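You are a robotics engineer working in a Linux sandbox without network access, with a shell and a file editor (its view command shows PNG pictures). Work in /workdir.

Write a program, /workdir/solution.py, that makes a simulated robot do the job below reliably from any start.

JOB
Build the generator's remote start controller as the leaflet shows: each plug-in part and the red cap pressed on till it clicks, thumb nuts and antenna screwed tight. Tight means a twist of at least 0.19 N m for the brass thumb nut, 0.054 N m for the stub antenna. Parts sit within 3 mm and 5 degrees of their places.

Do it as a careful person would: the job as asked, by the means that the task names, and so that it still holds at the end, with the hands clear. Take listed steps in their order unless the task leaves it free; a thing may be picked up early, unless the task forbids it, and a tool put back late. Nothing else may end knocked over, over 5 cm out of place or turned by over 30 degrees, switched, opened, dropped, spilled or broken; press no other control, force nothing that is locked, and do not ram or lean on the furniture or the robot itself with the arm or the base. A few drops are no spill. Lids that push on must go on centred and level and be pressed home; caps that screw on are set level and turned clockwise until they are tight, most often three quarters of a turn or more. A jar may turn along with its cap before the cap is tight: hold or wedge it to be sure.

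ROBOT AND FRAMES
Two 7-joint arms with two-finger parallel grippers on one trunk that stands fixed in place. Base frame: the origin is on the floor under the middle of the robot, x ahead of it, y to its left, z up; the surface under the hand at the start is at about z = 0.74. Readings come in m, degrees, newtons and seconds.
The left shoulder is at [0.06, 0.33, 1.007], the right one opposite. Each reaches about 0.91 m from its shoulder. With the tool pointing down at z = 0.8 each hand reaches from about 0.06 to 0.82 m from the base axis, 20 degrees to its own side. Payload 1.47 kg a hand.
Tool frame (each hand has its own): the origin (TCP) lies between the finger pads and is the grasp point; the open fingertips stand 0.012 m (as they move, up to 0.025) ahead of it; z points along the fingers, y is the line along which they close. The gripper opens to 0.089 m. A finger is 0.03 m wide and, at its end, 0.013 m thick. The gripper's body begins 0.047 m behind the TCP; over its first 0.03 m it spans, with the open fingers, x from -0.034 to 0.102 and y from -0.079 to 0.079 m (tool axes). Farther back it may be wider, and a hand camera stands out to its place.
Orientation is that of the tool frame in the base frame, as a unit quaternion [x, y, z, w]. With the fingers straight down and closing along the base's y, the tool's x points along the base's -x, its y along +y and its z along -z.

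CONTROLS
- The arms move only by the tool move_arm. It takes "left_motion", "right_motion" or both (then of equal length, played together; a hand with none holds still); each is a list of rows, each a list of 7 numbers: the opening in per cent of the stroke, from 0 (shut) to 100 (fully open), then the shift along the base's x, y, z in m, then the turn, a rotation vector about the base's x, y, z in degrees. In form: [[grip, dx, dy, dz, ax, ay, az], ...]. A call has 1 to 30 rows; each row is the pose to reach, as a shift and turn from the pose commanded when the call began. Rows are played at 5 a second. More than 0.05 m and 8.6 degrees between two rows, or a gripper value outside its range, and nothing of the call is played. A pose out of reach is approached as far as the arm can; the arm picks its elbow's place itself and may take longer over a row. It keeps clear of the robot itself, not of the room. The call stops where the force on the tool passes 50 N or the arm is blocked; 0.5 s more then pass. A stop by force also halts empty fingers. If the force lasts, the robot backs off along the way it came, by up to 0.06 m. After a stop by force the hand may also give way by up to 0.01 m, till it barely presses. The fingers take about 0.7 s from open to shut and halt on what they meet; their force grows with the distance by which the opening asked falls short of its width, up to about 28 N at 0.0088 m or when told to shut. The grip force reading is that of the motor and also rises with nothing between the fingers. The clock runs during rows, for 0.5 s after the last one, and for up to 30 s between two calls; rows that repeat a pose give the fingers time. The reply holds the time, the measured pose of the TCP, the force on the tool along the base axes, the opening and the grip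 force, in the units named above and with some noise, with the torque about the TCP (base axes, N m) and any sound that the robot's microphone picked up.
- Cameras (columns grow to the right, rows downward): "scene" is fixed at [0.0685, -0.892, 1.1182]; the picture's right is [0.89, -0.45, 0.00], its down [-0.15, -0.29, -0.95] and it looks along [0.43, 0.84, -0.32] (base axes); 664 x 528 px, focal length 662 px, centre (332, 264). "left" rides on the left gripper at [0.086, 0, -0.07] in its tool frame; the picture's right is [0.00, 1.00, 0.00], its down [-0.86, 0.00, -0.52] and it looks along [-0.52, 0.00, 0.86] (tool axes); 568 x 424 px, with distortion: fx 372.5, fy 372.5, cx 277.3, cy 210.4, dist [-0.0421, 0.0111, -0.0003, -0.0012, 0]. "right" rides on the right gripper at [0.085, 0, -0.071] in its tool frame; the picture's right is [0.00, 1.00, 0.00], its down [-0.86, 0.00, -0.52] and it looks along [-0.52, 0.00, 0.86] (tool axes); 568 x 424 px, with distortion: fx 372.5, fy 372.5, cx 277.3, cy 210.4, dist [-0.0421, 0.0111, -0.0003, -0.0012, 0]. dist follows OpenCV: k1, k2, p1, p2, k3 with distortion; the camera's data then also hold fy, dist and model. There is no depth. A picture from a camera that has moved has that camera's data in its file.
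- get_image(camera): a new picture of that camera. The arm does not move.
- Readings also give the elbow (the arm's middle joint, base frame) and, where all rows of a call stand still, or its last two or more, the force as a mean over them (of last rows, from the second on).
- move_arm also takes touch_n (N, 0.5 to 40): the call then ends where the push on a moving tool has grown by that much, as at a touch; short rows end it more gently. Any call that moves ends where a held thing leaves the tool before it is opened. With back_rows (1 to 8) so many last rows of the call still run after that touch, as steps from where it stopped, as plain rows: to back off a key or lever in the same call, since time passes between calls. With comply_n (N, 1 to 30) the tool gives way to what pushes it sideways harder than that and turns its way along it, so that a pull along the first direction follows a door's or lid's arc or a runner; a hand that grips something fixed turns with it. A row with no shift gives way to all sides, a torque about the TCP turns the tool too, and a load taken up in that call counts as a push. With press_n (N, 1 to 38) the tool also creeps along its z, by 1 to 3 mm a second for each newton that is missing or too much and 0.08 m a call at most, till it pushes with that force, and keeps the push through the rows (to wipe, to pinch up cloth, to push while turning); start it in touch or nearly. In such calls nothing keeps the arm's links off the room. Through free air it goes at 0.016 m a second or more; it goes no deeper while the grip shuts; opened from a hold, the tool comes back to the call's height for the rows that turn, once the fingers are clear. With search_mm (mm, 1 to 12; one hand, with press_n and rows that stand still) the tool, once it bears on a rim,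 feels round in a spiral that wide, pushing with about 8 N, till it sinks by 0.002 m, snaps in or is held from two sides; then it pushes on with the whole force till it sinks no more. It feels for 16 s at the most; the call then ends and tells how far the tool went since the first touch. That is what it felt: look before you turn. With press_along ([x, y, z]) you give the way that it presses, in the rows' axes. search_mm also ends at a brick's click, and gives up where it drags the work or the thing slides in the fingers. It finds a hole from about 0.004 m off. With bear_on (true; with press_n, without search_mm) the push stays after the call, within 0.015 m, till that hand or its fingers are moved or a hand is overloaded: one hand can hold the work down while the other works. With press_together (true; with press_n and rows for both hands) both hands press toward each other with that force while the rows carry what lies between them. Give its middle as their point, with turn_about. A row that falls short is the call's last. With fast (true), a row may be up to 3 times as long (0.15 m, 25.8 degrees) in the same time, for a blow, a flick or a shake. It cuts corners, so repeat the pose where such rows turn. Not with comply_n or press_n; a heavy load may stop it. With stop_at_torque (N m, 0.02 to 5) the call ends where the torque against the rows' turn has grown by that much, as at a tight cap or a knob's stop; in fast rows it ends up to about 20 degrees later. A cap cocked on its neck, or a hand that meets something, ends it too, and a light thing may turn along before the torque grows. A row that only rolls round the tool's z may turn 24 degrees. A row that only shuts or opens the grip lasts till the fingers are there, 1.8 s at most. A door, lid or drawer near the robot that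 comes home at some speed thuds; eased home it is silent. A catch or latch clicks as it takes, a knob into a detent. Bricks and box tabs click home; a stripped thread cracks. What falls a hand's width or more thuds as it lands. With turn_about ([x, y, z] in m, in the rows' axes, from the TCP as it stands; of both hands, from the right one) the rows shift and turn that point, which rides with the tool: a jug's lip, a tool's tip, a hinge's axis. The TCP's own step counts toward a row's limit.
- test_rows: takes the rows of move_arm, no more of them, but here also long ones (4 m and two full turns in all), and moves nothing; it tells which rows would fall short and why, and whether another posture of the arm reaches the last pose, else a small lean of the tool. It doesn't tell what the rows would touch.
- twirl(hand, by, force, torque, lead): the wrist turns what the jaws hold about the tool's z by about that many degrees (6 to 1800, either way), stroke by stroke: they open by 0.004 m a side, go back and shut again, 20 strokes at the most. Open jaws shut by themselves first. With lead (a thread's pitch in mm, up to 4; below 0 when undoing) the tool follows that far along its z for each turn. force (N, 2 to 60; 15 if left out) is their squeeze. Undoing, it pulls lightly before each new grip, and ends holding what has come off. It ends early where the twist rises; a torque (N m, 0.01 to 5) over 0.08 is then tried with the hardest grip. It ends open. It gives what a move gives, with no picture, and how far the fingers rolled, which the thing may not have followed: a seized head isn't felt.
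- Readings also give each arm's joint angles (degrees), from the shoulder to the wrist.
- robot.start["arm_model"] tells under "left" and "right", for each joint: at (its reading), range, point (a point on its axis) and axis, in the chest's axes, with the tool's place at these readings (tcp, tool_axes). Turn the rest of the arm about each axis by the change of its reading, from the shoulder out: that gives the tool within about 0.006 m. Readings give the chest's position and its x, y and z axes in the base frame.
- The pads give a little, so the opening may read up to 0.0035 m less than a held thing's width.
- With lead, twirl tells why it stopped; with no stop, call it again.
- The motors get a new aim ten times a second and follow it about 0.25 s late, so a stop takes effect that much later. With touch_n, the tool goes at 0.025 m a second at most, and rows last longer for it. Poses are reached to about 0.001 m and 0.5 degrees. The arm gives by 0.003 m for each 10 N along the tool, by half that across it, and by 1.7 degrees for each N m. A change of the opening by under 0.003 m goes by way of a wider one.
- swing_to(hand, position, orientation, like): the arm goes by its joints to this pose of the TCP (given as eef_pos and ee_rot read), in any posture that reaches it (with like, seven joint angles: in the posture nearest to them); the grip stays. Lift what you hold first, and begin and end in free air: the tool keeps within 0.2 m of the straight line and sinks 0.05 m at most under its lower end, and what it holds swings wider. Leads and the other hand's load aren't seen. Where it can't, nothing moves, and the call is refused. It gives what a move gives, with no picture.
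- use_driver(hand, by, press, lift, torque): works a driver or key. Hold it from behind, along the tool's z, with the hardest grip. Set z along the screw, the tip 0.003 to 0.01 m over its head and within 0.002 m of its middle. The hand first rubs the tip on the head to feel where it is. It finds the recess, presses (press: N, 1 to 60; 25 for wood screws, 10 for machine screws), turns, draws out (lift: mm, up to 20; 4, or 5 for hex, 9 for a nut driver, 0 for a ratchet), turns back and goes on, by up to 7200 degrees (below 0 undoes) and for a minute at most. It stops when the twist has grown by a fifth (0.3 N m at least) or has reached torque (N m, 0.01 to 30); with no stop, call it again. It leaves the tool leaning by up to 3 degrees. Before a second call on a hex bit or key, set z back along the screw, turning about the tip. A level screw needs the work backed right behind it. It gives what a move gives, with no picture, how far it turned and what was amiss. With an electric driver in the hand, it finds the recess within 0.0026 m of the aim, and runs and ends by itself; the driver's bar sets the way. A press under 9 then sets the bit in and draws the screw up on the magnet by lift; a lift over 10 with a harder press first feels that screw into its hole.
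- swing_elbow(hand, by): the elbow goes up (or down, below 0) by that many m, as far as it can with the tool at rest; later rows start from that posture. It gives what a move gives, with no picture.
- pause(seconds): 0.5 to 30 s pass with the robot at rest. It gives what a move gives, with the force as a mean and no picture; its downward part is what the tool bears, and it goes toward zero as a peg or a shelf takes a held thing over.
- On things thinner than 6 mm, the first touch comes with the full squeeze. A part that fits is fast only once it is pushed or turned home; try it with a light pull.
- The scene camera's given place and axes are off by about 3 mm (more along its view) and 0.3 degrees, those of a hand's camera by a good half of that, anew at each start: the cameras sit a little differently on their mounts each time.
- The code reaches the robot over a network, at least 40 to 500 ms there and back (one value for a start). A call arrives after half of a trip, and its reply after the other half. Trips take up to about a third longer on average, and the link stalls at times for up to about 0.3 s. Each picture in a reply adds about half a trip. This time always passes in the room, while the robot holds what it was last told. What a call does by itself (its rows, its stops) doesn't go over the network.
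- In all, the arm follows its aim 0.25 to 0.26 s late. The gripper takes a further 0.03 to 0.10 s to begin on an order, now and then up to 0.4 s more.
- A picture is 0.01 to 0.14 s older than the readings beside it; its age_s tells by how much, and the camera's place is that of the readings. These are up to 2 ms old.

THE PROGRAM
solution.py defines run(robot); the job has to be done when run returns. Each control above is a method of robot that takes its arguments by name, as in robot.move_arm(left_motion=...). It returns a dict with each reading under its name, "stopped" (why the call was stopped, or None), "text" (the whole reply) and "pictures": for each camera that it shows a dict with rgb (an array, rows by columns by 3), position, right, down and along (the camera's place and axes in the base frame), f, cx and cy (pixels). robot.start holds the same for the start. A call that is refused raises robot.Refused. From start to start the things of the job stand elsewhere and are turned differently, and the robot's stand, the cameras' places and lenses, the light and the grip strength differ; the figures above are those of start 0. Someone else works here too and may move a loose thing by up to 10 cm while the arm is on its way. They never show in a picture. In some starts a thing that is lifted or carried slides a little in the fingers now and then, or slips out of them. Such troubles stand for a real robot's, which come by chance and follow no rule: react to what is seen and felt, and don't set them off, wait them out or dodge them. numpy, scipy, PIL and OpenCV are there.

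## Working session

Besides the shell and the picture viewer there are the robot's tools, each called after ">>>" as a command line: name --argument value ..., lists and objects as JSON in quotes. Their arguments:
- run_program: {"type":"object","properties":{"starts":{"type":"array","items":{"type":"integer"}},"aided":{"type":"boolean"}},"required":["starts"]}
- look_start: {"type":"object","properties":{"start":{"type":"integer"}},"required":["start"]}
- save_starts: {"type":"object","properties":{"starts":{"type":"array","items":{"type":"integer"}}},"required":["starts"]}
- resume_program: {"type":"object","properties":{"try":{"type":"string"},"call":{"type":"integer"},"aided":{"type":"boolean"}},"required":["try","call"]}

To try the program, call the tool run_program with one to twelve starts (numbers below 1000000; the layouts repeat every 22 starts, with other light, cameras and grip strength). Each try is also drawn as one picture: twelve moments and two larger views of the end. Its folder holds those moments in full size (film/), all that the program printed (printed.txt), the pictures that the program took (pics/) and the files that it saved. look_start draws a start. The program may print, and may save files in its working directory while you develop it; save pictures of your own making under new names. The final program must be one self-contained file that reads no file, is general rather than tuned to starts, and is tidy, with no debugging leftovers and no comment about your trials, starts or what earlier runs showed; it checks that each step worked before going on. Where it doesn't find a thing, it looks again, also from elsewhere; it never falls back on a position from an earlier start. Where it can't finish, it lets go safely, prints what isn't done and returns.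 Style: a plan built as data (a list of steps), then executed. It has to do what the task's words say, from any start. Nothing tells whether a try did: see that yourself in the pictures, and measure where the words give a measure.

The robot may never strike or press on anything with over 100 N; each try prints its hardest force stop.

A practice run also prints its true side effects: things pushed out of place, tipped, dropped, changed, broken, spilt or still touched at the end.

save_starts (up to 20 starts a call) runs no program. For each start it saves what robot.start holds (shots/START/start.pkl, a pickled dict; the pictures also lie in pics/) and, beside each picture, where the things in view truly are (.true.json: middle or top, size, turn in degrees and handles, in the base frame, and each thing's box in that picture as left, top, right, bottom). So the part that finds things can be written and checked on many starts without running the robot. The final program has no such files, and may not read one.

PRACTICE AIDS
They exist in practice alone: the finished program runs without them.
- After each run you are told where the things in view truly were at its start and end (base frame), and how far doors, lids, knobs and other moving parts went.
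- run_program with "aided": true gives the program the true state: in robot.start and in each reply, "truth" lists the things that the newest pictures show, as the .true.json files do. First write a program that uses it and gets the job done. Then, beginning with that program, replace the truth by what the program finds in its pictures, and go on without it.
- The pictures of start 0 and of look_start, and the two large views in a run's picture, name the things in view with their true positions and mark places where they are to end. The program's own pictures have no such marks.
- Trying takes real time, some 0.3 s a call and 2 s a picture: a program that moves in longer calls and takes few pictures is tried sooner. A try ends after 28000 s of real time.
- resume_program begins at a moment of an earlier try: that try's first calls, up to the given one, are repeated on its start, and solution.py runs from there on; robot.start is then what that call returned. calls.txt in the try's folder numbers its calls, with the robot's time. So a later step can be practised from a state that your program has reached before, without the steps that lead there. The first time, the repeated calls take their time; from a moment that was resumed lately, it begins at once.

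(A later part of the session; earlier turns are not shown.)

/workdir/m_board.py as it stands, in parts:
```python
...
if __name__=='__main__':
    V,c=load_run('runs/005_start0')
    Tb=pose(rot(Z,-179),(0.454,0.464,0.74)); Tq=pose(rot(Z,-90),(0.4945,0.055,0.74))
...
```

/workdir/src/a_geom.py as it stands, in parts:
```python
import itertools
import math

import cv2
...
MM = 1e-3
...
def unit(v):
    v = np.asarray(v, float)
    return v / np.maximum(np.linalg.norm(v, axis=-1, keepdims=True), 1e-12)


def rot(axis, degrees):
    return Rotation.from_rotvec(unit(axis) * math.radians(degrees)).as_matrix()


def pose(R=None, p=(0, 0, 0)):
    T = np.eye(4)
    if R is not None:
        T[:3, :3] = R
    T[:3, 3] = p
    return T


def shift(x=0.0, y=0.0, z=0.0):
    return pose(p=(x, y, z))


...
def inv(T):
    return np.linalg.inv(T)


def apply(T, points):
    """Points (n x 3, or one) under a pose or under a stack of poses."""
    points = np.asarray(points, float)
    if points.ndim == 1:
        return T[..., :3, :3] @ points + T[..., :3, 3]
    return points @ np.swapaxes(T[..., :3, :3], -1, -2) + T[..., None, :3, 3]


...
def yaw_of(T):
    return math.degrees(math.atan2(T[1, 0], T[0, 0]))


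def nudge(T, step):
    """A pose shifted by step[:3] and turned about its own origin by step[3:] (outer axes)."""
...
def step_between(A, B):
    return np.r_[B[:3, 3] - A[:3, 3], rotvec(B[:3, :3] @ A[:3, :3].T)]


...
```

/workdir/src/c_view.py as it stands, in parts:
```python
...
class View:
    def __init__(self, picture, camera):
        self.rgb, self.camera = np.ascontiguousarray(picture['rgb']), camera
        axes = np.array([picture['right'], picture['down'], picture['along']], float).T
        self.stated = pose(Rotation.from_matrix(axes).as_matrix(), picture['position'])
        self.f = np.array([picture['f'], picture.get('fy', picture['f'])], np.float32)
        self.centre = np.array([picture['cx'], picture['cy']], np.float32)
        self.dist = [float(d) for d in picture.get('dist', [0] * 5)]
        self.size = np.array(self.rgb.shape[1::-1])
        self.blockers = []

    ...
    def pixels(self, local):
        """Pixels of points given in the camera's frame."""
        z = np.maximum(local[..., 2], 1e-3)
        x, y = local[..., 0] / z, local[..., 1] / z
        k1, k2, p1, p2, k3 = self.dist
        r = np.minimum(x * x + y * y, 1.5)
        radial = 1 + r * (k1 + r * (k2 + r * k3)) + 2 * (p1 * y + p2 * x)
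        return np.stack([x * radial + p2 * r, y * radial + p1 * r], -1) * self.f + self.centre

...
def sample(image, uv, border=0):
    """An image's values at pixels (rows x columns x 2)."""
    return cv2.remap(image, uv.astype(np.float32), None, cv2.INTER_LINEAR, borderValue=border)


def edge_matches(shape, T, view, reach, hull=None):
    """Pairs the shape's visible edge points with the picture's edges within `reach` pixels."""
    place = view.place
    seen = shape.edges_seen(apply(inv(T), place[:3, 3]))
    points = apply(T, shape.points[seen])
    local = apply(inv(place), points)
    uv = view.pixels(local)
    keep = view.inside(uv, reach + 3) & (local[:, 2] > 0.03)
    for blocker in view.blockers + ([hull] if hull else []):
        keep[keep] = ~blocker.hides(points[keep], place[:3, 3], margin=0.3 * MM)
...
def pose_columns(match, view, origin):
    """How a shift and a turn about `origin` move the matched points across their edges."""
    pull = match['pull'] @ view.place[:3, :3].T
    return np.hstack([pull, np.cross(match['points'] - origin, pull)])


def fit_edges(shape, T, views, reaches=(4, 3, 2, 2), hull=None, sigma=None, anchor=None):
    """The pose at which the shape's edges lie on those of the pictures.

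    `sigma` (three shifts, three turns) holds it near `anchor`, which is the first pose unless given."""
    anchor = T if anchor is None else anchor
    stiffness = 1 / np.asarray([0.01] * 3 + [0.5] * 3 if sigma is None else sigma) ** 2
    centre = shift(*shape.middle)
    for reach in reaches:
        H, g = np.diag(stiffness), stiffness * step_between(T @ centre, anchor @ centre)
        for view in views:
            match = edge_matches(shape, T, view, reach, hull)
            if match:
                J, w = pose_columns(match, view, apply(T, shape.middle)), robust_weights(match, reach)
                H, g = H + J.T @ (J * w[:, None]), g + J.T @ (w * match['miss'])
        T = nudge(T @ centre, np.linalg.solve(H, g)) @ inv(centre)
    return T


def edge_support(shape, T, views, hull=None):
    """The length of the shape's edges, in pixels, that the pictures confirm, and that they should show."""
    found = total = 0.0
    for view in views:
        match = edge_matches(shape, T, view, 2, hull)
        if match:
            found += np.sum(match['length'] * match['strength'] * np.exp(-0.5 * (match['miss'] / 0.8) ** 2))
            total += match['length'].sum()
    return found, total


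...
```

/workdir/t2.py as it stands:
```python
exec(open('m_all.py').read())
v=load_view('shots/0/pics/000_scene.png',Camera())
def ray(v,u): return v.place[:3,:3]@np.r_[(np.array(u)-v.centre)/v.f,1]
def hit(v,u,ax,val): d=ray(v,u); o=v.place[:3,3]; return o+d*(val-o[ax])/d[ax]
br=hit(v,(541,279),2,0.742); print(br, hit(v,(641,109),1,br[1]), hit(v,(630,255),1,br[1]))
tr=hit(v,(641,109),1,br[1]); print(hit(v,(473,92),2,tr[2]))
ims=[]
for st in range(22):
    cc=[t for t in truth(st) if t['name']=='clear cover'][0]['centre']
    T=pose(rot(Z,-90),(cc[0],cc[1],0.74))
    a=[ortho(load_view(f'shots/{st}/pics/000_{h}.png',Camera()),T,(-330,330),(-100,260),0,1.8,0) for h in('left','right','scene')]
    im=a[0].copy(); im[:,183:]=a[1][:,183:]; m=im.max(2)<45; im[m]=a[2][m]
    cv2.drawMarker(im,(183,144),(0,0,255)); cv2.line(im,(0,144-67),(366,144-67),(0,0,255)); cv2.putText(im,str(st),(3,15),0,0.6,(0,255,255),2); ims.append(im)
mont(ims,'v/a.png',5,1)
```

View /workdir/v/a.png

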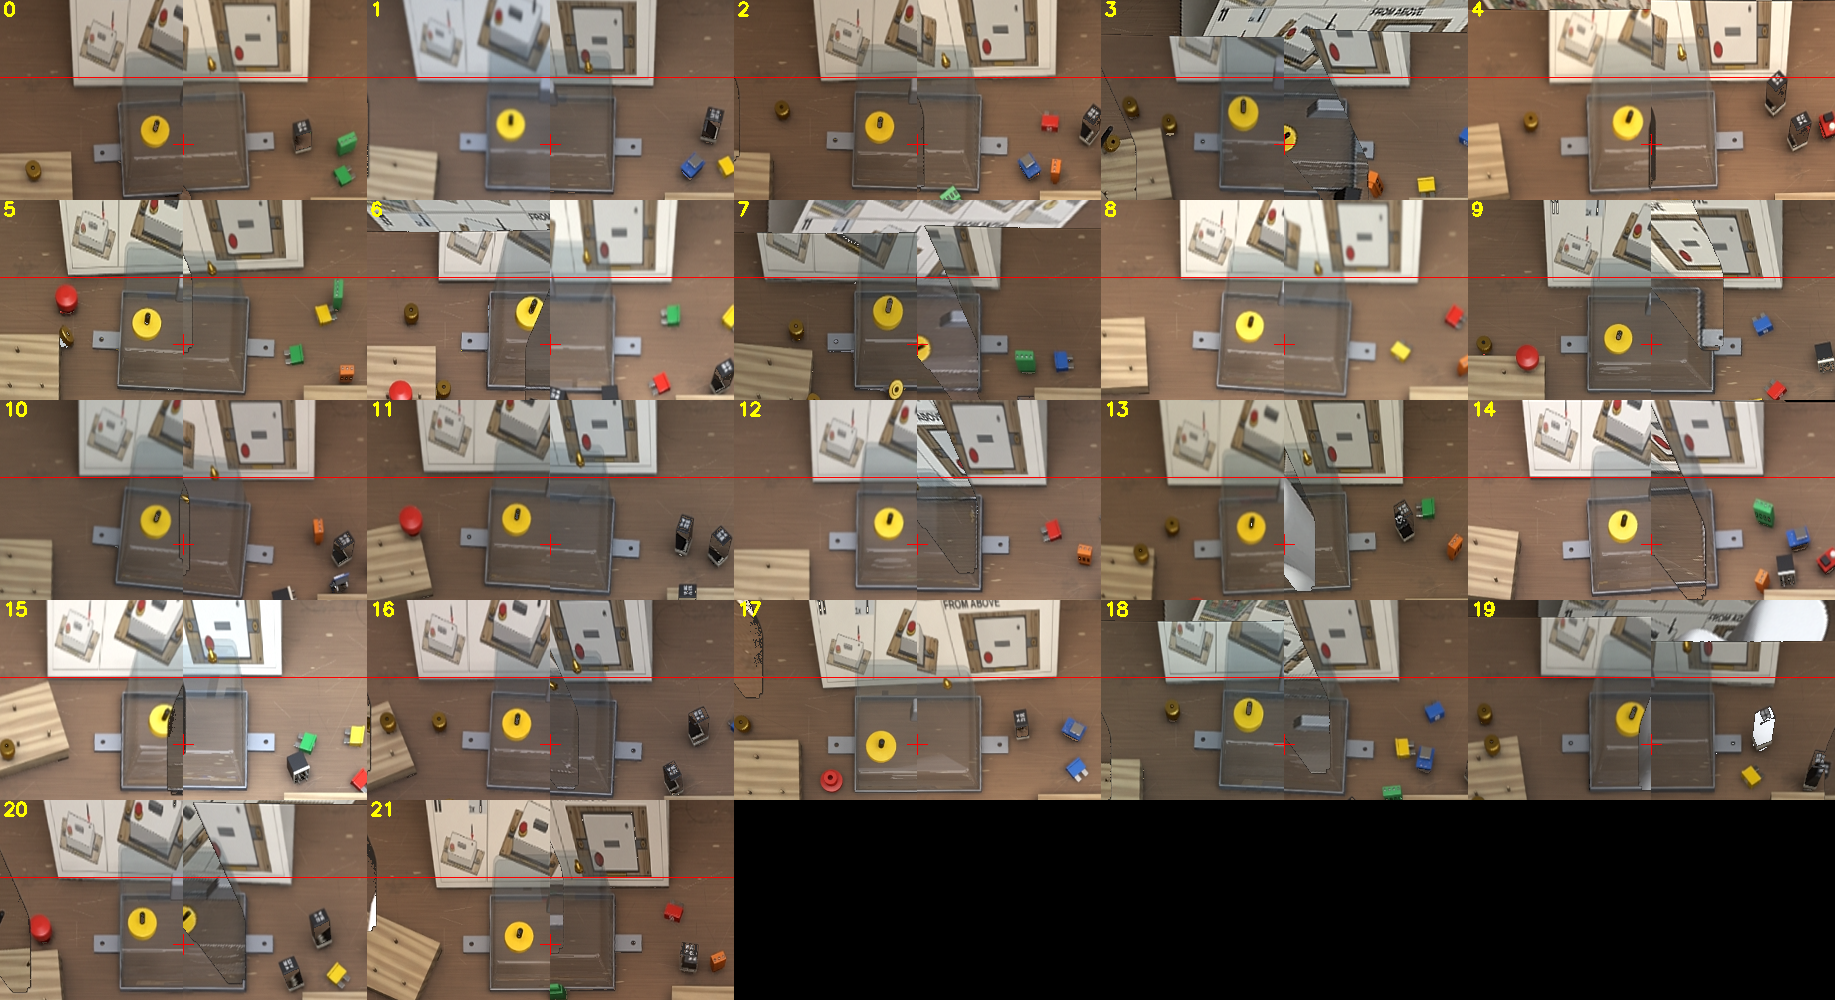

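```bash
cd /workdir && mkdir -p old && cp -r src old/src0 && cat > src/b_shape.py <<'EOF'

# ---------------------------------------------------------------- shapes (given in mm)

class Solid:
    """A convex solid between two level polygons. Flat ones are marks on a surface."""

    def __init__(self, lower, upper, material, smooth=False):
        n = len(lower)
        self.material = material
        self.corners = v = np.vstack([lower, upper]) * MM
        ring = np.arange(n)
        after, before = np.roll(ring, -1), np.roll(ring, 1)
        sides = unit(np.cross(v[after] - v[ring], v[ring + n] - v[ring]))
        self.normals = np.vstack([sides, -Z, Z])
        self.offsets = np.r_[np.sum(sides * v[:n], 1), -v[0, 2], v[n, 2]]
        self.faces = [[i, j, j + n, i + n] for i, j in zip(ring, after)] + [list(ring), list(ring + n)]
        # each edge: its two corners, its two faces, and whether it shows only as an outline
        self.edges = np.vstack([np.c_[ring, after, ring, 0 * ring + n, 0 * ring],
                                np.c_[ring + n, after + n, ring, 0 * ring + n + 1, 0 * ring],
                                np.c_[ring, ring + n, before, ring, 0 * ring + smooth]])
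        self.flat = np.ptp(v, axis=0).min() < 0.15 * MM

    def face_points(self, face, pitch):
        """Points spread over a face, and the area that each stands for."""
        v = self.corners[self.faces[face]]
        area = np.linalg.norm(np.cross(v, np.roll(v, -1, 0)).sum(0)) / 2
        if len(v) == 4:
            counts = [max(1, round(np.linalg.norm(v[k] - v[0]) / pitch)) for k in (1, 3)]
            s, t = ((np.indices(counts).reshape(2, -1, 1) + 0.5) / np.reshape(counts, (2, 1, 1)))
            points = (v[0] * (1 - s) + v[1] * s) * (1 - t) + (v[3] * (1 - s) + v[2] * s) * t
        else:
            k = np.arange(max(1, round(area / pitch ** 2)))[:, None]
            radius = np.linalg.norm(v[0] - v.mean(0)) * np.sqrt((k + 0.5 * (len(k) > 1)) / len(k))
            points = v.mean(0) + radius * (np.cos(2.4 * k) * X + np.sin(2.4 * k) * Y)
        return points, area / len(points)


def box(material, width, depth, z0, z1, x=0.0, y=0.0, top=None):
    corners = np.array([(-1, -1), (1, -1), (1, 1), (-1, 1)]) / 2
    width1, depth1, x1, y1 = top or (width, depth, x, y)
    return Solid(np.c_[corners * (width, depth) + (x, y), [z0] * 4],
                 np.c_[corners * (width1, depth1) + (x1, y1), [z1] * 4], material)


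def disc(material, diameter, z0, z1, x=0.0, y=0.0, top=None):
    a = np.linspace(0, 2 * np.pi, 24 if diameter > 12 else 12, endpoint=False)
    ring = np.c_[np.cos(a), np.sin(a)] / 2
    return Solid(np.c_[ring * diameter + (x, y), 0 * a + z0], np.c_[ring * (top or diameter) + (x, y), 0 * a + z1],
                 material, smooth=True)


def patch(material, width, depth, z, x=0.0, y=0.0):
    return box(material, width, depth, z, z + 0.05, x, y)


def spot(material, diameter, z, x=0.0, y=0.0):
    return disc(material, diameter, z, z + 0.05, x, y)


class Hull:
    """The planes of several placed convex solids, to tell what they hide or contain."""

    def __init__(self, placed):
        self.empty = not placed
        if placed:
            normals = [s.normals @ T[:3, :3].T for s, T in placed]
            self.offsets = np.concatenate([s.offsets + n @ T[:3, 3] for n, (s, T) in zip(normals, placed)]).astype(np.float32)
            self.normals = np.vstack(normals).astype(np.float32)
            self.first = np.cumsum([0] + [len(n) for n in normals[:-1]])

    def heights(self, points):
        return self.normals @ points.T.astype(np.float32) - self.offsets[:, None]

    def depth(self, points):
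        """How deep each point lies inside (below 0: outside)."""
        if self.empty:
            return np.full(len(points), -1.0)
        return -np.maximum.reduceat(self.heights(points), self.first).min(0)

    def hides(self, points, eye, margin=-0.1 * MM):
        """Whether the solids, grown by the margin, lie between the eye and each point."""
        if self.empty or not len(points):
            return np.zeros(len(points), bool)
        here = self.heights(points) - np.float32(margin)
        slope = self.heights(eye[None]) - np.float32(margin) - here
        t = -here / np.where(np.abs(slope) < 1e-9, np.float32(1e-9), slope)
        enters = np.maximum.reduceat(np.where(slope < 0, t, 0), self.first)
        leaves = np.minimum.reduceat(np.where(slope >= 0, t, 1), self.first)
        return (np.maximum(enters, 0) < np.minimum(leaves, 1)).any(0)


class Shape:
    """A thing made of solids, with points along its edges and on its faces, `pitch` mm apart."""

    def __init__(self, solids, pitch):
        self.solids, self.pitch = solids, pitch * MM
        self.bulk = [s for s in solids if not s.flat]
        self.opaque = [s for s in self.bulk if s.material != 'clear']
        self.hull = Hull([(s, np.eye(4)) for s in self.opaque])
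        self.corners = np.vstack([s.corners for s in self.bulk])
        self.low, self.high = self.corners.min(0), self.corners.max(0)
        self.middle = (self.low + self.high) / 2
        self.radius = np.linalg.norm(self.corners - self.middle, axis=1).max()

    def shown_faces(self, solid):
        if solid.material == 'clear':
            return []
        if not solid.flat:
            return range(len(solid.faces))
        broad = np.abs(solid.normals[:, np.argmin(np.ptp(solid.corners, axis=0))]) > 0.9
        return np.flatnonzero(broad & (self.hull.depth(solid.corners.mean(0) + 0.3 * MM * solid.normals) < 0))

    @functools.cached_property
    def edges(self):
        rows = []
        for solid in self.solids:
            shown = self.shown_faces(solid)
            for i, j, f, g, outline in solid.edges:
                a, b = solid.corners[i], solid.corners[j]
                length = np.linalg.norm(b - a)
                if length > 0.5 * MM and (f in shown or g in shown):
                    f, g = (f, g) if f in shown else (g, f)
                    dark = solid.flat and solid.material == 'hole'
                    n = max(1, round(2 * length / self.pitch))
                    facing = solid.normals[f if solid.flat else g]
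                    row = np.r_[(b - a) / n, solid.normals[f], facing, solid.normals[g] * dark, outline]
                    rows += [np.r_[a + (b - a) * (k + 0.5) / n, row] for k in range(n)]
        rows = np.array(rows)
        rows = rows[self.hull.depth(rows[:, :3]) < 0.1 * MM]
        points, spans, one_side, other_side, lighter_side = np.split(rows[:, :15], 5, axis=1)
        return SimpleNamespace(points=points, spans=spans, one_side=one_side, other_side=other_side,
                               lighter_side=lighter_side, outline_only=rows[:, 15] > 0)

    @functools.cached_property
    def skin(self):
        marks = Hull([(s, np.eye(4)) for s in self.solids if s.flat])
        points, areas, materials = [], [], []
        for solid in self.solids:
            for face in self.shown_faces(solid):
                spread, area = solid.face_points(face, self.pitch)
                outside = spread + 0.03 * MM * solid.normals[face]
                spread = spread[(self.hull.depth(outside) < 0) & (marks.depth(outside) < 0)]
                points.append(spread)
                areas.append(np.tile(area * solid.normals[face], (len(spread), 1)))
                materials += [solid.material] * len(spread)
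        return SimpleNamespace(points=np.vstack(points), areas=np.vstack(areas), materials=materials)

    @functools.cached_property
    def outside(self):
        """Points all over the shape, to check for collisions."""
        return np.vstack([self.corners, self.edges.points[::2], self.skin.points])

    def edges_seen(self, eye):
        """The edge points that show from a place given in the shape's own frame."""
        edges = self.edges
        sight = unit(eye - edges.points)
        a, b = np.sum(sight * edges.one_side, 1), np.sum(sight * edges.other_side, 1)
        seen = np.flatnonzero(np.where(edges.outline_only, a * b < 0, np.maximum(a, b) > 0.05))
        return seen[~self.hull.hides(edges.points[seen], eye)]
EOF
python - <<'EOF'
s=open('/workdir/src/a_geom.py').read()
s=s.replace("import itertools\nimport math\n","import functools\nimport itertools\nimport math\nfrom types import SimpleNamespace\n")
open('/workdir/src/a_geom.py','w').write(s)
EOF
cat > src/c_models.py <<'EOF'

# ---------------------------------------------------------------- the things of the job
# Each has x to the right and y away from the robot when it is in its place. A part's
# origin is the middle of the face that it rests on there.

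SIDES = (-1, 1)
CORNERS = list(itertools.product(SIDES, SIDES))
PLATE_TOP, POST_TOP, SOCKET_TOP, BOARD_TOP, COVER_TOP, EAR_TOP, TRAY_TOP = 16, 26, 15, 1.6, 69, 3, 18.5
BOARD_STUD, EAR_STUD = 87, 148
RELAY_X, RELAY_Y, FRONT_Y = (-66, -22, 22, 66), 46, -48
FUSE_X = {'yellow': -58, 'green': -33, 'red': 33, 'blue': 58}
BLOCK_X, BLOCK_POLES = {'green': -66, 'orange': -24}, {'green': 4, 'orange': 3}
MODULE_X = {'blue': 21, 'red': 66}
CAP_STEM, ANTENNA_STUD = (-75, -45), (80, 50)
TRAY_SLOTS = (-78, -26, 26, 78)


def base_shape():
    solids = [box('wood', 344, 198, 0, 12), box('grey', 230, 170, 12, PLATE_TOP), patch('yellow', 100, 10.5, 12, 0, -93.3),
              disc('metal', 4.8, POST_TOP, 34, -93, 62)]
    for a in SIDES:
        solids += [box('grey', 47, 31, 12, PLATE_TOP, a * 138.5), disc('metal', 4.8, PLATE_TOP, 34, a * EAR_STUD),
                   disc('grey', 12, PLATE_TOP, POST_TOP, a * BOARD_STUD), disc('metal', 4.8, POST_TOP, 42, a * BOARD_STUD),
                   patch('hole', 1.7, 147, PLATE_TOP + 0.5, a * 110.5), patch('hole', 207, 1.7, PLATE_TOP + 0.5, 0, a * 80.6)]
    for a, b in CORNERS:
        solids += [disc('grey', 12, PLATE_TOP, POST_TOP, a * 93, b * 62), spot('metal', 6.2, PLATE_TOP, a * 40, b * 55)]
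    return Shape(solids, 9)


def board_shape():
    top = SOCKET_TOP
    solids = [box('pcb', 200, 140, 0, BOARD_TOP), box('metal', 24, 26, BOARD_TOP, 30)]
    solids += [spot('any', 8, BOARD_TOP, x, y) for x, y in ((-BOARD_STUD, 0), (BOARD_STUD, 0), (-93, 62))]
    for x in RELAY_X:
        solids += [box('cream', 27.5, 29.8, BOARD_TOP, top, x, RELAY_Y)]
        solids += [patch('hole', 5.6, 2, top, x + a * 5.6, RELAY_Y + b * 7) for a, b in CORNERS]
    for colour, x in FUSE_X.items():
        solids += [box('black', 13.2, 31, BOARD_TOP, top, x)]
        for b in SIDES:
            solids += [box(colour, 13.2, 1.7, BOARD_TOP, top, x, b * 16.35), patch('hole', 2.1, 9, top, x, b * 8)]
    for colour, x in BLOCK_X.items():
        width = 7.6 * BLOCK_POLES[colour]
        solids += [box(colour, width + 7.7, 17.8, BOARD_TOP, top, x, FRONT_Y), patch('hole', width - 3, 9.2, top, x, FRONT_Y)]
    for x in MODULE_X.values():
        solids += [box('black', 39.7, 27.7, BOARD_TOP, top, x, FRONT_Y),
                   patch('hole', 25.7, 2.9, top, x, FRONT_Y + 8), patch('hole', 15.6, 2.9, top, x, FRONT_Y - 8)]
    return Shape(solids, 6)


def cover_shape():
    top = COVER_TOP
    solids = [box('clear', 228, 168, 0, top), box('grey', 69, 16.5, top, 88.5),
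              disc('yellow', 42, top, 73, *CAP_STEM), disc('black', 7.7, 73, 83, *CAP_STEM),
              disc('brass', 12, top, 71, *ANTENNA_STUD), disc('brass', 5.5, 71, 80, *ANTENNA_STUD)]
    for a in SIDES:
        solids += [box('grey', 229, 2, 0, 5, 0, a * 83.5), box('grey', 2, 165, 0, 5, a * 113.5),
                   box('grey', 47.5, 30, 0, EAR_TOP, a * 138.25), spot('hole', 8, EAR_TOP, a * EAR_STUD)]
    return Shape(solids, 6)


def tray_shape():
    solids = [box('wood', 220, 220, 1, TRAY_TOP)]
    for x in TRAY_SLOTS:
        solids += [patch('hole', 17.3, 16.9, TRAY_TOP, x, 75), patch('hole', 2.7, 25.8, TRAY_TOP, x)]
    for x, width, depth in ((-80, 28.1, 9.3), (-28, 20.3, 9.3), (23, 25.6, 19.1), (80, 25.6, 19.1)):
        solids += [patch('hole', width, depth, TRAY_TOP, x, -75)]
    return Shape(solids, 10)


def peg_board_shape():
    pegs = [(x, -30) for x in (-84, -28, 28, 84)] + [(-50, 30), (50, 30)]
    return Shape([box('wood', 220, 120, 1, 18)] + [disc('wood', 4.5, 18, 26, *p) for p in pegs], 10)


def leaflet_shape():
    return Shape([box('paper', 424, 210, 0, 264, 0, 105, top=(424, 4, 0, 160))], 24)


def relay_shape():
    return Shape([box('black', 21.6, 27.6, 2.8, 31.7), box('cream', 22.3, 28.3, 0, 2.8), patch('black', 19, 25, -0.05),
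                  patch('any', 16, 14, 31.7)] + [box('metal', 5, 1, -8, 0, a * 5.6, b * 7) for a, b in CORNERS], 4)


def fuse_shape(colour):
    return Shape([box(colour, 7, 28.4, 0, 18.4), box(colour, 9.1, 29.2, 18.4, 21.5)]
                 + [box('metal', 0.9, 8.2, -11.2, 0, 0, b * 8) for b in SIDES], 3.5)


def block_shape(colour):
    poles = BLOCK_POLES[colour]
    solids = [box(colour, 7.6 * poles - 0.2, 14.9, 0, 17.2), box(colour, 7.6 * poles - 4.2, 7.6, -7.6, 0)]
    for x in 7.6 * (np.arange(poles) - (poles - 1) / 2):
        solids += [spot('metal', 5, 17.2, x, 2), box('black', 4.7, 0.05, 4.4, 11.3, x, -7.475)]
    return Shape(solids, 3.5)


def module_shape(colour):
    on_top = {'blue': [box('metal', 18, 17.7, 9.4, 13.2, -6)],
              'red': [box('black', 12, 16, 9.4, 13.1, -8), disc('cream', 9.9, 9.4, 13.2, 9)]}
    return Shape([box('black', 31, 22.6, 0, 7.8), box(colour, 36, 26, 7.8, 9.4), box('metal', 24, 1.4, -7.2, 0, 0, 8),
                  box('metal', 14, 1.4, -7.2, 0, 0, -8)] + on_top[colour], 3.5)


def nut_shape():
    return Shape([disc('brass', 14, 0, 3.8), disc('brass', 24.4, 3.8, 13.6), spot('hole', 6.4, 13.6), spot('hole', 6.4, -0.05)], 3.5)


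def cap_shape():
    return Shape([disc('red', 20, 0, 12), disc('red', 37.8, 12, 19), disc('red', 37.8, 19, 24, top=18), spot('hole', 8, -0.05)], 4.5)


def antenna_shape():
    return Shape([disc('black', 14, 0, 22), disc('black', 14, 22, 27.5, top=9.7), disc('black', 9.7, 27.5, 85, top=8.2)], 4)


def fingertip(gap):
    """How far the fingertips stand ahead of the TCP at an opening."""
    return (math.sqrt(55 ** 2 - (gap / MM / 2 - 8.9) ** 2) - 30) * MM


@functools.cache
def fingers_shape(gap_mm):
    tip, solids = fingertip(gap_mm * MM) / MM, []
    for b in SIDES:
        y = gap_mm / 2
        solids += [box('black', 31, 7, tip - 38, tip, 0, b * (y + 3.5)), box('black', 15, 6, tip - 38, tip - 7, 0, b * (y + 10))]
    return Shape(solids, 4)


@functools.cache
def palm_shape(gap_mm):
    """The gripper behind its fingers, with the camera and the wrist."""
    tip, y = fingertip(gap_mm * MM) / MM, gap_mm / 2
    solids = [box('grey', 76, 96, -155, -44, top=(52, 104, 4, 0)), disc('grey', 78, -270, -155), box('black', 16, 176, -86, -40),
              box('black', 26, 38, -120, -80, -44), box('black', 38, 28, -97, -64, 93), box('black', 40, 12, -120, -88, 55)]
    solids += [box('black', 30, 32, tip - 70, tip - 33, 0, b * (y + 16), top=(30, 15, 0, b * (y + 7.5))) for b in SIDES]
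    return Shape(solids, 11)
EOF
cat > src/d_view.py <<'EOF'

# ---------------------------------------------------------------- pictures

class Camera:
    """A hand camera: the correction to its stated place, and its colour cast."""

    def __init__(self):
        self.fix = np.eye(4)
        self.balance = np.ones(3)


class View:
    """A picture, with the gripper that stands in it."""

    def __init__(self, picture, camera, gripper=None):
        self.rgb, self.camera = np.ascontiguousarray(picture['rgb']), camera
        axes = np.array([picture['right'], picture['down'], picture['along']], float).T
        self.stated = pose(Rotation.from_matrix(axes).as_matrix(), picture['position'])
        self.f = np.array([picture['f'], picture.get('fy', picture['f'])], np.float32)
        self.centre = np.array([picture['cx'], picture['cy']], np.float32)
        self.dist = [float(d) for d in picture.get('dist', [0] * 5)]
        self.size = np.array(self.rgb.shape[1::-1])
        self.gripper = gripper or Hull([])

    @property
    def place(self):
        return self.stated @ self.camera.fix

    @property
    def eye(self):
        return self.place[:3, 3]

    def pixels(self, local):
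        """Pixels of points given in the camera's frame."""
        z = np.maximum(local[..., 2], 1e-3)
        x, y = local[..., 0] / z, local[..., 1] / z
        k1, k2, p1, p2, k3 = self.dist
        r = np.minimum(x * x + y * y, 1.5)
        radial = 1 + r * (k1 + r * (k2 + r * k3)) + 2 * (p1 * y + p2 * x)
        return np.stack([x * radial + p2 * r, y * radial + p1 * r], -1) * self.f + self.centre

    def project(self, points):
        return self.pixels(apply(inv(self.place), points))

    def inside(self, uv, border=3):
        return np.all((uv >= border) & (uv < self.size - border), -1)

    def shows(self, points, others=None, border=3):
        """Whether each point is in the picture and hidden by neither the gripper nor the other things."""
        local = apply(inv(self.place), points)
        keep = self.inside(self.pixels(local), border) & (local[:, 2] > 0.03)
        keep[keep] = ~self.gripper.hides(points[keep], self.eye)
        if others:
            keep[keep] = ~others.hides(points[keep], self.eye, margin=-0.4 * MM)
        return keep


def sample(image, uv, border=0):
    """An image's values at pixels (rows x columns x 2)."""
    return cv2.remap(image, uv.astype(np.float32), None, cv2.INTER_LINEAR, borderValue=border)


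def edge_matches(shape, T, view, reach, others=None):
    """Pairs the shape's visible edge points with the picture's edges within `reach` pixels."""
    place = view.place
    seen = shape.edges_seen(apply(inv(T), view.eye))
    seen = seen[view.shows(apply(T, shape.edges.points[seen]), others, reach + 3)]
    if len(seen) < 3:
        return None
    to_camera = inv(place) @ T
    local = apply(to_camera, shape.edges.points[seen])
    uv = view.pixels(local)
    along = view.pixels(local + shape.edges.spans[seen] @ to_camera[:3, :3].T) - uv
    length = np.linalg.norm(along, axis=1)
    along = unit(along)
    across = along[:, ::-1] * (1, -1)
    lighter = view.pixels(local + MM * shape.edges.lighter_side[seen] @ to_camera[:3, :3].T) - uv
    lighter = np.sign(np.sum(lighter * across, 1))[:, None]
    steps = np.arange(-2 * reach - 2, 2 * reach + 3) / 2
    lines = uv[:, None] + steps[:, None] * across[:, None]
    side = (along * np.minimum(length / 3, 1.5)[:, None])[:, None]
    colours = sum(sample(view.rgb, lines + k * side).astype(np.float32) for k in (-1, 0, 1)) / 3
    change = colours[:, 2:] - colours[:, :-2]
    slope = np.where(lighter == 0, np.linalg.norm(change, axis=2), np.maximum(lighter * change.sum(2), 0) / 1.7)
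    slope = cv2.GaussianBlur(slope, (3, 1), 0.7)
    left, mid, right = slope[:, :-2], slope[:, 1:-1], slope[:, 2:]
    merit = mid ** np.where(lighter == 0, 0.5, 1) * np.exp(-0.5 * (steps[2:-2] / (0.7 * reach)) ** 2)
    merit *= (mid >= left) & (mid > right)
    best = np.arange(len(uv)), merit.argmax(1)
    curve = np.minimum(left[best] - 2 * mid[best] + right[best], -1e-6)
    miss = steps[2:-2][best[1]] + 0.25 * np.clip((left[best] - right[best]) / curve, -1, 1)
    strength = np.where(merit[best] > 0, mid[best] ** 2 / (mid[best] ** 2 + 10.0 ** 2), 0)
    pull = np.c_[across, -np.sum(across * local[:, :2], 1) / local[:, 2]] * (view.f[0] / local[:, 2:])
    weight = strength * np.minimum(length, 4) / (1 + (miss / (0.3 * reach)) ** 2) ** 2
    return SimpleNamespace(points=apply(place, local), local=local, pull=pull, miss=miss, strength=strength,
                           length=length, weight=weight, dark=lighter[:, 0] != 0)


def pose_columns(match, view, origin):
    """How a shift and a turn about `origin` move the matched points across their edges."""
    pull = match.pull @ view.place[:3, :3].T
    return np.hstack([pull, np.cross(match.points - origin, pull)])


FREE = np.array([10 * MM] * 3 + [0.5] * 3)
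LEVEL = np.array([10 * MM, 10 * MM, 0.2 * MM, 1e-6, 1e-6, 0.5])


def fit_edges(shape, T, views, reaches=(4, 3, 2, 2), others=None, sigma=FREE, anchor=None, axes=np.eye(3)):
    """The pose at which the shape's edges lie on those of the pictures.

    `sigma` (three shifts and three turns, along `axes`) holds it near `anchor`, or else near its first pose."""
    centre = shift(*shape.middle)
    anchor = (T if anchor is None else anchor) @ centre
    frame = np.kron(np.eye(2), axes)
    stiffness = frame @ np.diag(1 / np.asarray(sigma) ** 2) @ frame.T
    for reach in reaches:
        H, g = stiffness, stiffness @ step_between(T @ centre, anchor)
        for view in views:
            match = edge_matches(shape, T, view, reach, others)
            if match:
                J = pose_columns(match, view, apply(T, shape.middle))
                H, g = H + J.T @ (J * match.weight[:, None]), g + J.T @ (match.weight * match.miss)
        T = nudge(T @ centre, np.linalg.solve(H, g)) @ inv(centre)
    return T


def edge_support(shape, T, views, others=None):
    """The length of the shape's edges, in pixels, that the pictures confirm, and that they should show."""
    found = total = 0.0
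    for view in views:
        match = edge_matches(shape, T, view, 2, others)
        if match:
            found += np.sum(match.length * match.strength * np.exp(-0.5 * (match.miss / 0.8) ** 2))
            total += match.length.sum()
    return found, total


def calibrate(shape, T, views, reaches=(10, 9, 8, 7, 6, 5, 4, 3, 3, 2, 2, 2)):
    """Fits the cameras' corrections together with the pose of a level thing, which it returns."""
    cameras = list(dict.fromkeys(view.camera for view in views))
    stiffness = 1 / np.r_[0.02, 0.02, 0.001, 1e-6, 1e-6, 0.2, ([0.001] * 3 + [0.002] * 3) * len(cameras)] ** 2
    for reach in reaches:
        H = np.diag(stiffness)
        g = stiffness * np.concatenate([np.zeros(6)] + [step_between(c.fix, np.eye(4)) for c in cameras])
        for view in views:
            match = edge_matches(shape, T, view, reach)
            if match:
                slots = np.r_[0:6, 6 * cameras.index(view.camera) + np.arange(6, 12)]
                J = np.hstack([pose_columns(match, view, T[:3, 3]), -match.pull, -np.cross(match.local, match.pull)])
                weight = match.weight * np.where(match.dark, 1, 0.05 if reach > 3 else 0.5)
                H[np.ix_(slots, slots)] += J.T @ (J * weight[:, None])
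                g[slots] += J.T @ (weight * match.miss)
        steps = np.linalg.solve(H, g).reshape(-1, 6)
        T = nudge(T, steps[0])
        for camera, step in zip(cameras, steps[1:]):
            camera.fix = camera.fix @ nudge(np.eye(4), step)
    return T
EOF
rm src/c_view.py; sed -i "s#/workdir/src/#/workdir/old/src0/#" dev.py; cp dev.py old/dev.py; cat > dev.py <<'EOF'
import json,glob,pickle,time,sys,os
os.environ['OMP_NUM_THREADS']=os.environ['OPENBLAS_NUM_THREADS']='1'
for _f in sorted(glob.glob('/workdir/src/[a-y]_*.py')): exec(compile(open(_f).read(),_f,'exec'))
cv2.setNumThreads(1)
from mont import mont
np.set_printoptions(precision=3,suppress=True,linewidth=170)
MOUNT0=pose(np.array([[0,1,0],[-0.8563,0,-0.5166],[-0.5166,0,0.8563]]).T,(0.086,0,-0.07))
def load_view(f,cam,gap=89):
    p=json.load(open(f[:-4]+'.json')); p['rgb']=cv2.imread(f)[...,::-1]
    v=View(p,cam); v.name=f
    if 'scene' not in f:
        T=v.stated@inv(MOUNT0); v.gripper=Hull([(box('k',36,18,-60,15,0,a*(gap/2+7)),T) for a in(-1,1)])
    return v
def load_run(d,start=False):
    cams={h:Camera() for h in('left','right')}
    return [load_view(f,cams[f[:-4].split('_')[-1]]) for f in sorted(glob.glob(d+'/pics/*.png')) if 'scene' not in f and (start or '/000_' not in f)],cams
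def truth(st):
    th={}
    for c in ['scene','left','right']:
        for t in json.load(open(f'/workdir/shots/{st%22}/pics/000_{c}.true.json'))['things']: th[(t['name'],tuple(t['centre']))]=t
    return list(th.values())
def showfix(c): return step_between(np.eye(4),c.fix)*np.r_[[1000]*3,[57.3]*3]
def ortho(view,T,xr,yr,z=0,res=0.25,grid=10):
    xs=np.arange(xr[0],xr[1],res); ys=np.arange(yr[1],yr[0],-res)
    P=np.stack(np.broadcast_arrays(xs[None],ys[:,None],z),-1)*MM
    uv=view.project(apply(T,P.reshape(-1,3))).reshape(len(ys),len(xs),2)
    im=cv2.remap(view.rgb,uv.astype(np.float32),None,cv2.INTER_CUBIC)[...,::-1].copy()
    if grid:
        for x in range(int(np.ceil(xr[0]/grid))*grid,xr[1],grid):
            u=int((x-xr[0])/res)
            for y in range(int(np.ceil(yr[0]/grid))*grid,yr[1],grid):
                cv2.drawMarker(im,(u,int((yr[1]-y)/res)),(255,0,255),cv2.MARKER_CROSS,4)
                if x==0: cv2.putText(im,str(y),(2,int((yr[1]-y)/res)+4),0,0.35,(0,255,255))
            cv2.putText(im,str(x),(u-8,10),0,0.35,(0,255,255))
    return im
def overlay(view,items,scale=3,half=None,centre=None,gamma=0.8):
    im=view.rgb[...,::-1]; o=np.zeros(2)
    if half:
        s,T=items[0]; c=view.project(apply(T,s.middle) if centre is None else centre); o=np.round(c-half)
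        im=cv2.warpAffine(np.ascontiguousarray(im),np.array([[1,0,-o[0]],[0,1,-o[1]]]),(2*half,2*half))
    im=cv2.resize(im,None,fx=scale,fy=scale,interpolation=cv2.INTER_CUBIC)
    im=(255*(im/255.)**gamma).astype('uint8')
    for k,(s,T) in enumerate(items):
        seen=s.edges_seen(apply(inv(T),view.eye))
        P=s.edges.points[seen]; d=s.edges.spans[seen]*0.3
        ok=apply(inv(view.place)@T,P)[:,2]>0.02
        a=(view.project(apply(T,P-d))-o+0.5)*scale-0.5; b=(view.project(apply(T,P+d))-o+0.5)*scale-0.5
        for p,q in zip(a[ok],b[ok]):
            if np.abs(p).max()<5000 and np.abs(q).max()<5000: cv2.line(im,tuple((p*16).astype(int)),tuple((q*16).astype(int)),(255,255,0) if k==0 else (255,0,255),1,cv2.LINE_AA,4)
    return np.ascontiguousarray(im[::-1,::-1])
EOF
mv m_board.py m_all.py t_ridge.py t1.py t2.py old/; mv src/kin.py src/g_kin.py
cat > t1.py <<'EOF'
exec(open('dev.py').read())
B=base_shape(); print(len(B.edges.points),len(B.skin.points))
for run,sl in(('006_start22',slice(5)),('006_start44',slice(5)),('006_start66',slice(5)),('006_start88',slice(5)),('005_start0',slice(10,30)),('007_start44',slice(30)),('007_start66',slice(30))):
    V,c=load_run('runs/'+run)
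    for h in c:
        vs=[v for v in V[sl] if h in v.name]
        if not vs: continue
        t=time.time(); T=calibrate(B,pose(rot(Z,-91),(0.493,0.052,0.74)),vs)
        print(run,h,(T[:3,3]*1000).round(2),round(yaw_of(T),2),showfix(c[h]),[round(float(np.divide(*edge_support(B,T,[v]))),2) for v in vs][:6],round(time.time()-t,1))
EOF
python t1.py
```

```text
2364 2251
006_start22 right [495.    49.54 740.67] -89.81 [-0.573  0.254  2.163 -0.152  0.136 -0.041] [0.73, 0.53, 0.7, 0.51, 0.53] 0.8
006_start44 right [494.6   49.73 740.67] -90.13 [ 0.441  0.677 -3.576  0.104 -0.267  0.085] [0.74, 0.57, 0.67, 0.55, 0.55] 0.8
006_start66 left [495.32  50.72 740.88] -90.08 [-0.254  0.2    4.493 -0.243 -0.173  0.107] [0.76, 0.54, 0.68, 0.52, 0.56] 0.7
006_start88 left [494.11  49.65 740.85] -90.04 [ 1.332  1.145  2.22  -0.154 -0.137  0.183] [0.82, 0.66, 0.77, 0.63, 0.6] 0.7
005_start0 left [495.06  49.64 740.81] -89.99 [ 0.818  3.056 -0.935 -0.295 -0.063  0.022] [0.75, 0.74, 0.59, 0.73, 0.58, 0.59] 1.8
007_start44 left [495.02  49.63 741.37] -90.21 [-0.068 -0.015 -1.813 -0.119 -0.153  0.177] [0.62, 0.63, 0.8, 0.78, 0.77, 0.76] 2.5
007_start44 right [494.52  49.82 741.22] -90.4 [ 0.767  0.966 -4.139  0.094 -0.309  0.347] [0.55, 0.58, 0.58, 0.73, 0.73, 0.71] 1.9
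007_start66 left [495.29  50.72 740.89] -89.87 [-0.579  0.454  4.43  -0.194 -0.054 -0.061] [0.55, 0.55, 0.71, 0.71, 0.69, 0.72] 2.2
007_start66 right [495.4   49.91 741.44] -89.88 [-2.521  2.052 -0.305  0.035  0.045 -0.18 ] [0.58, 0.58, 0.59, 0.73, 0.73, 0.75] 2.0
```

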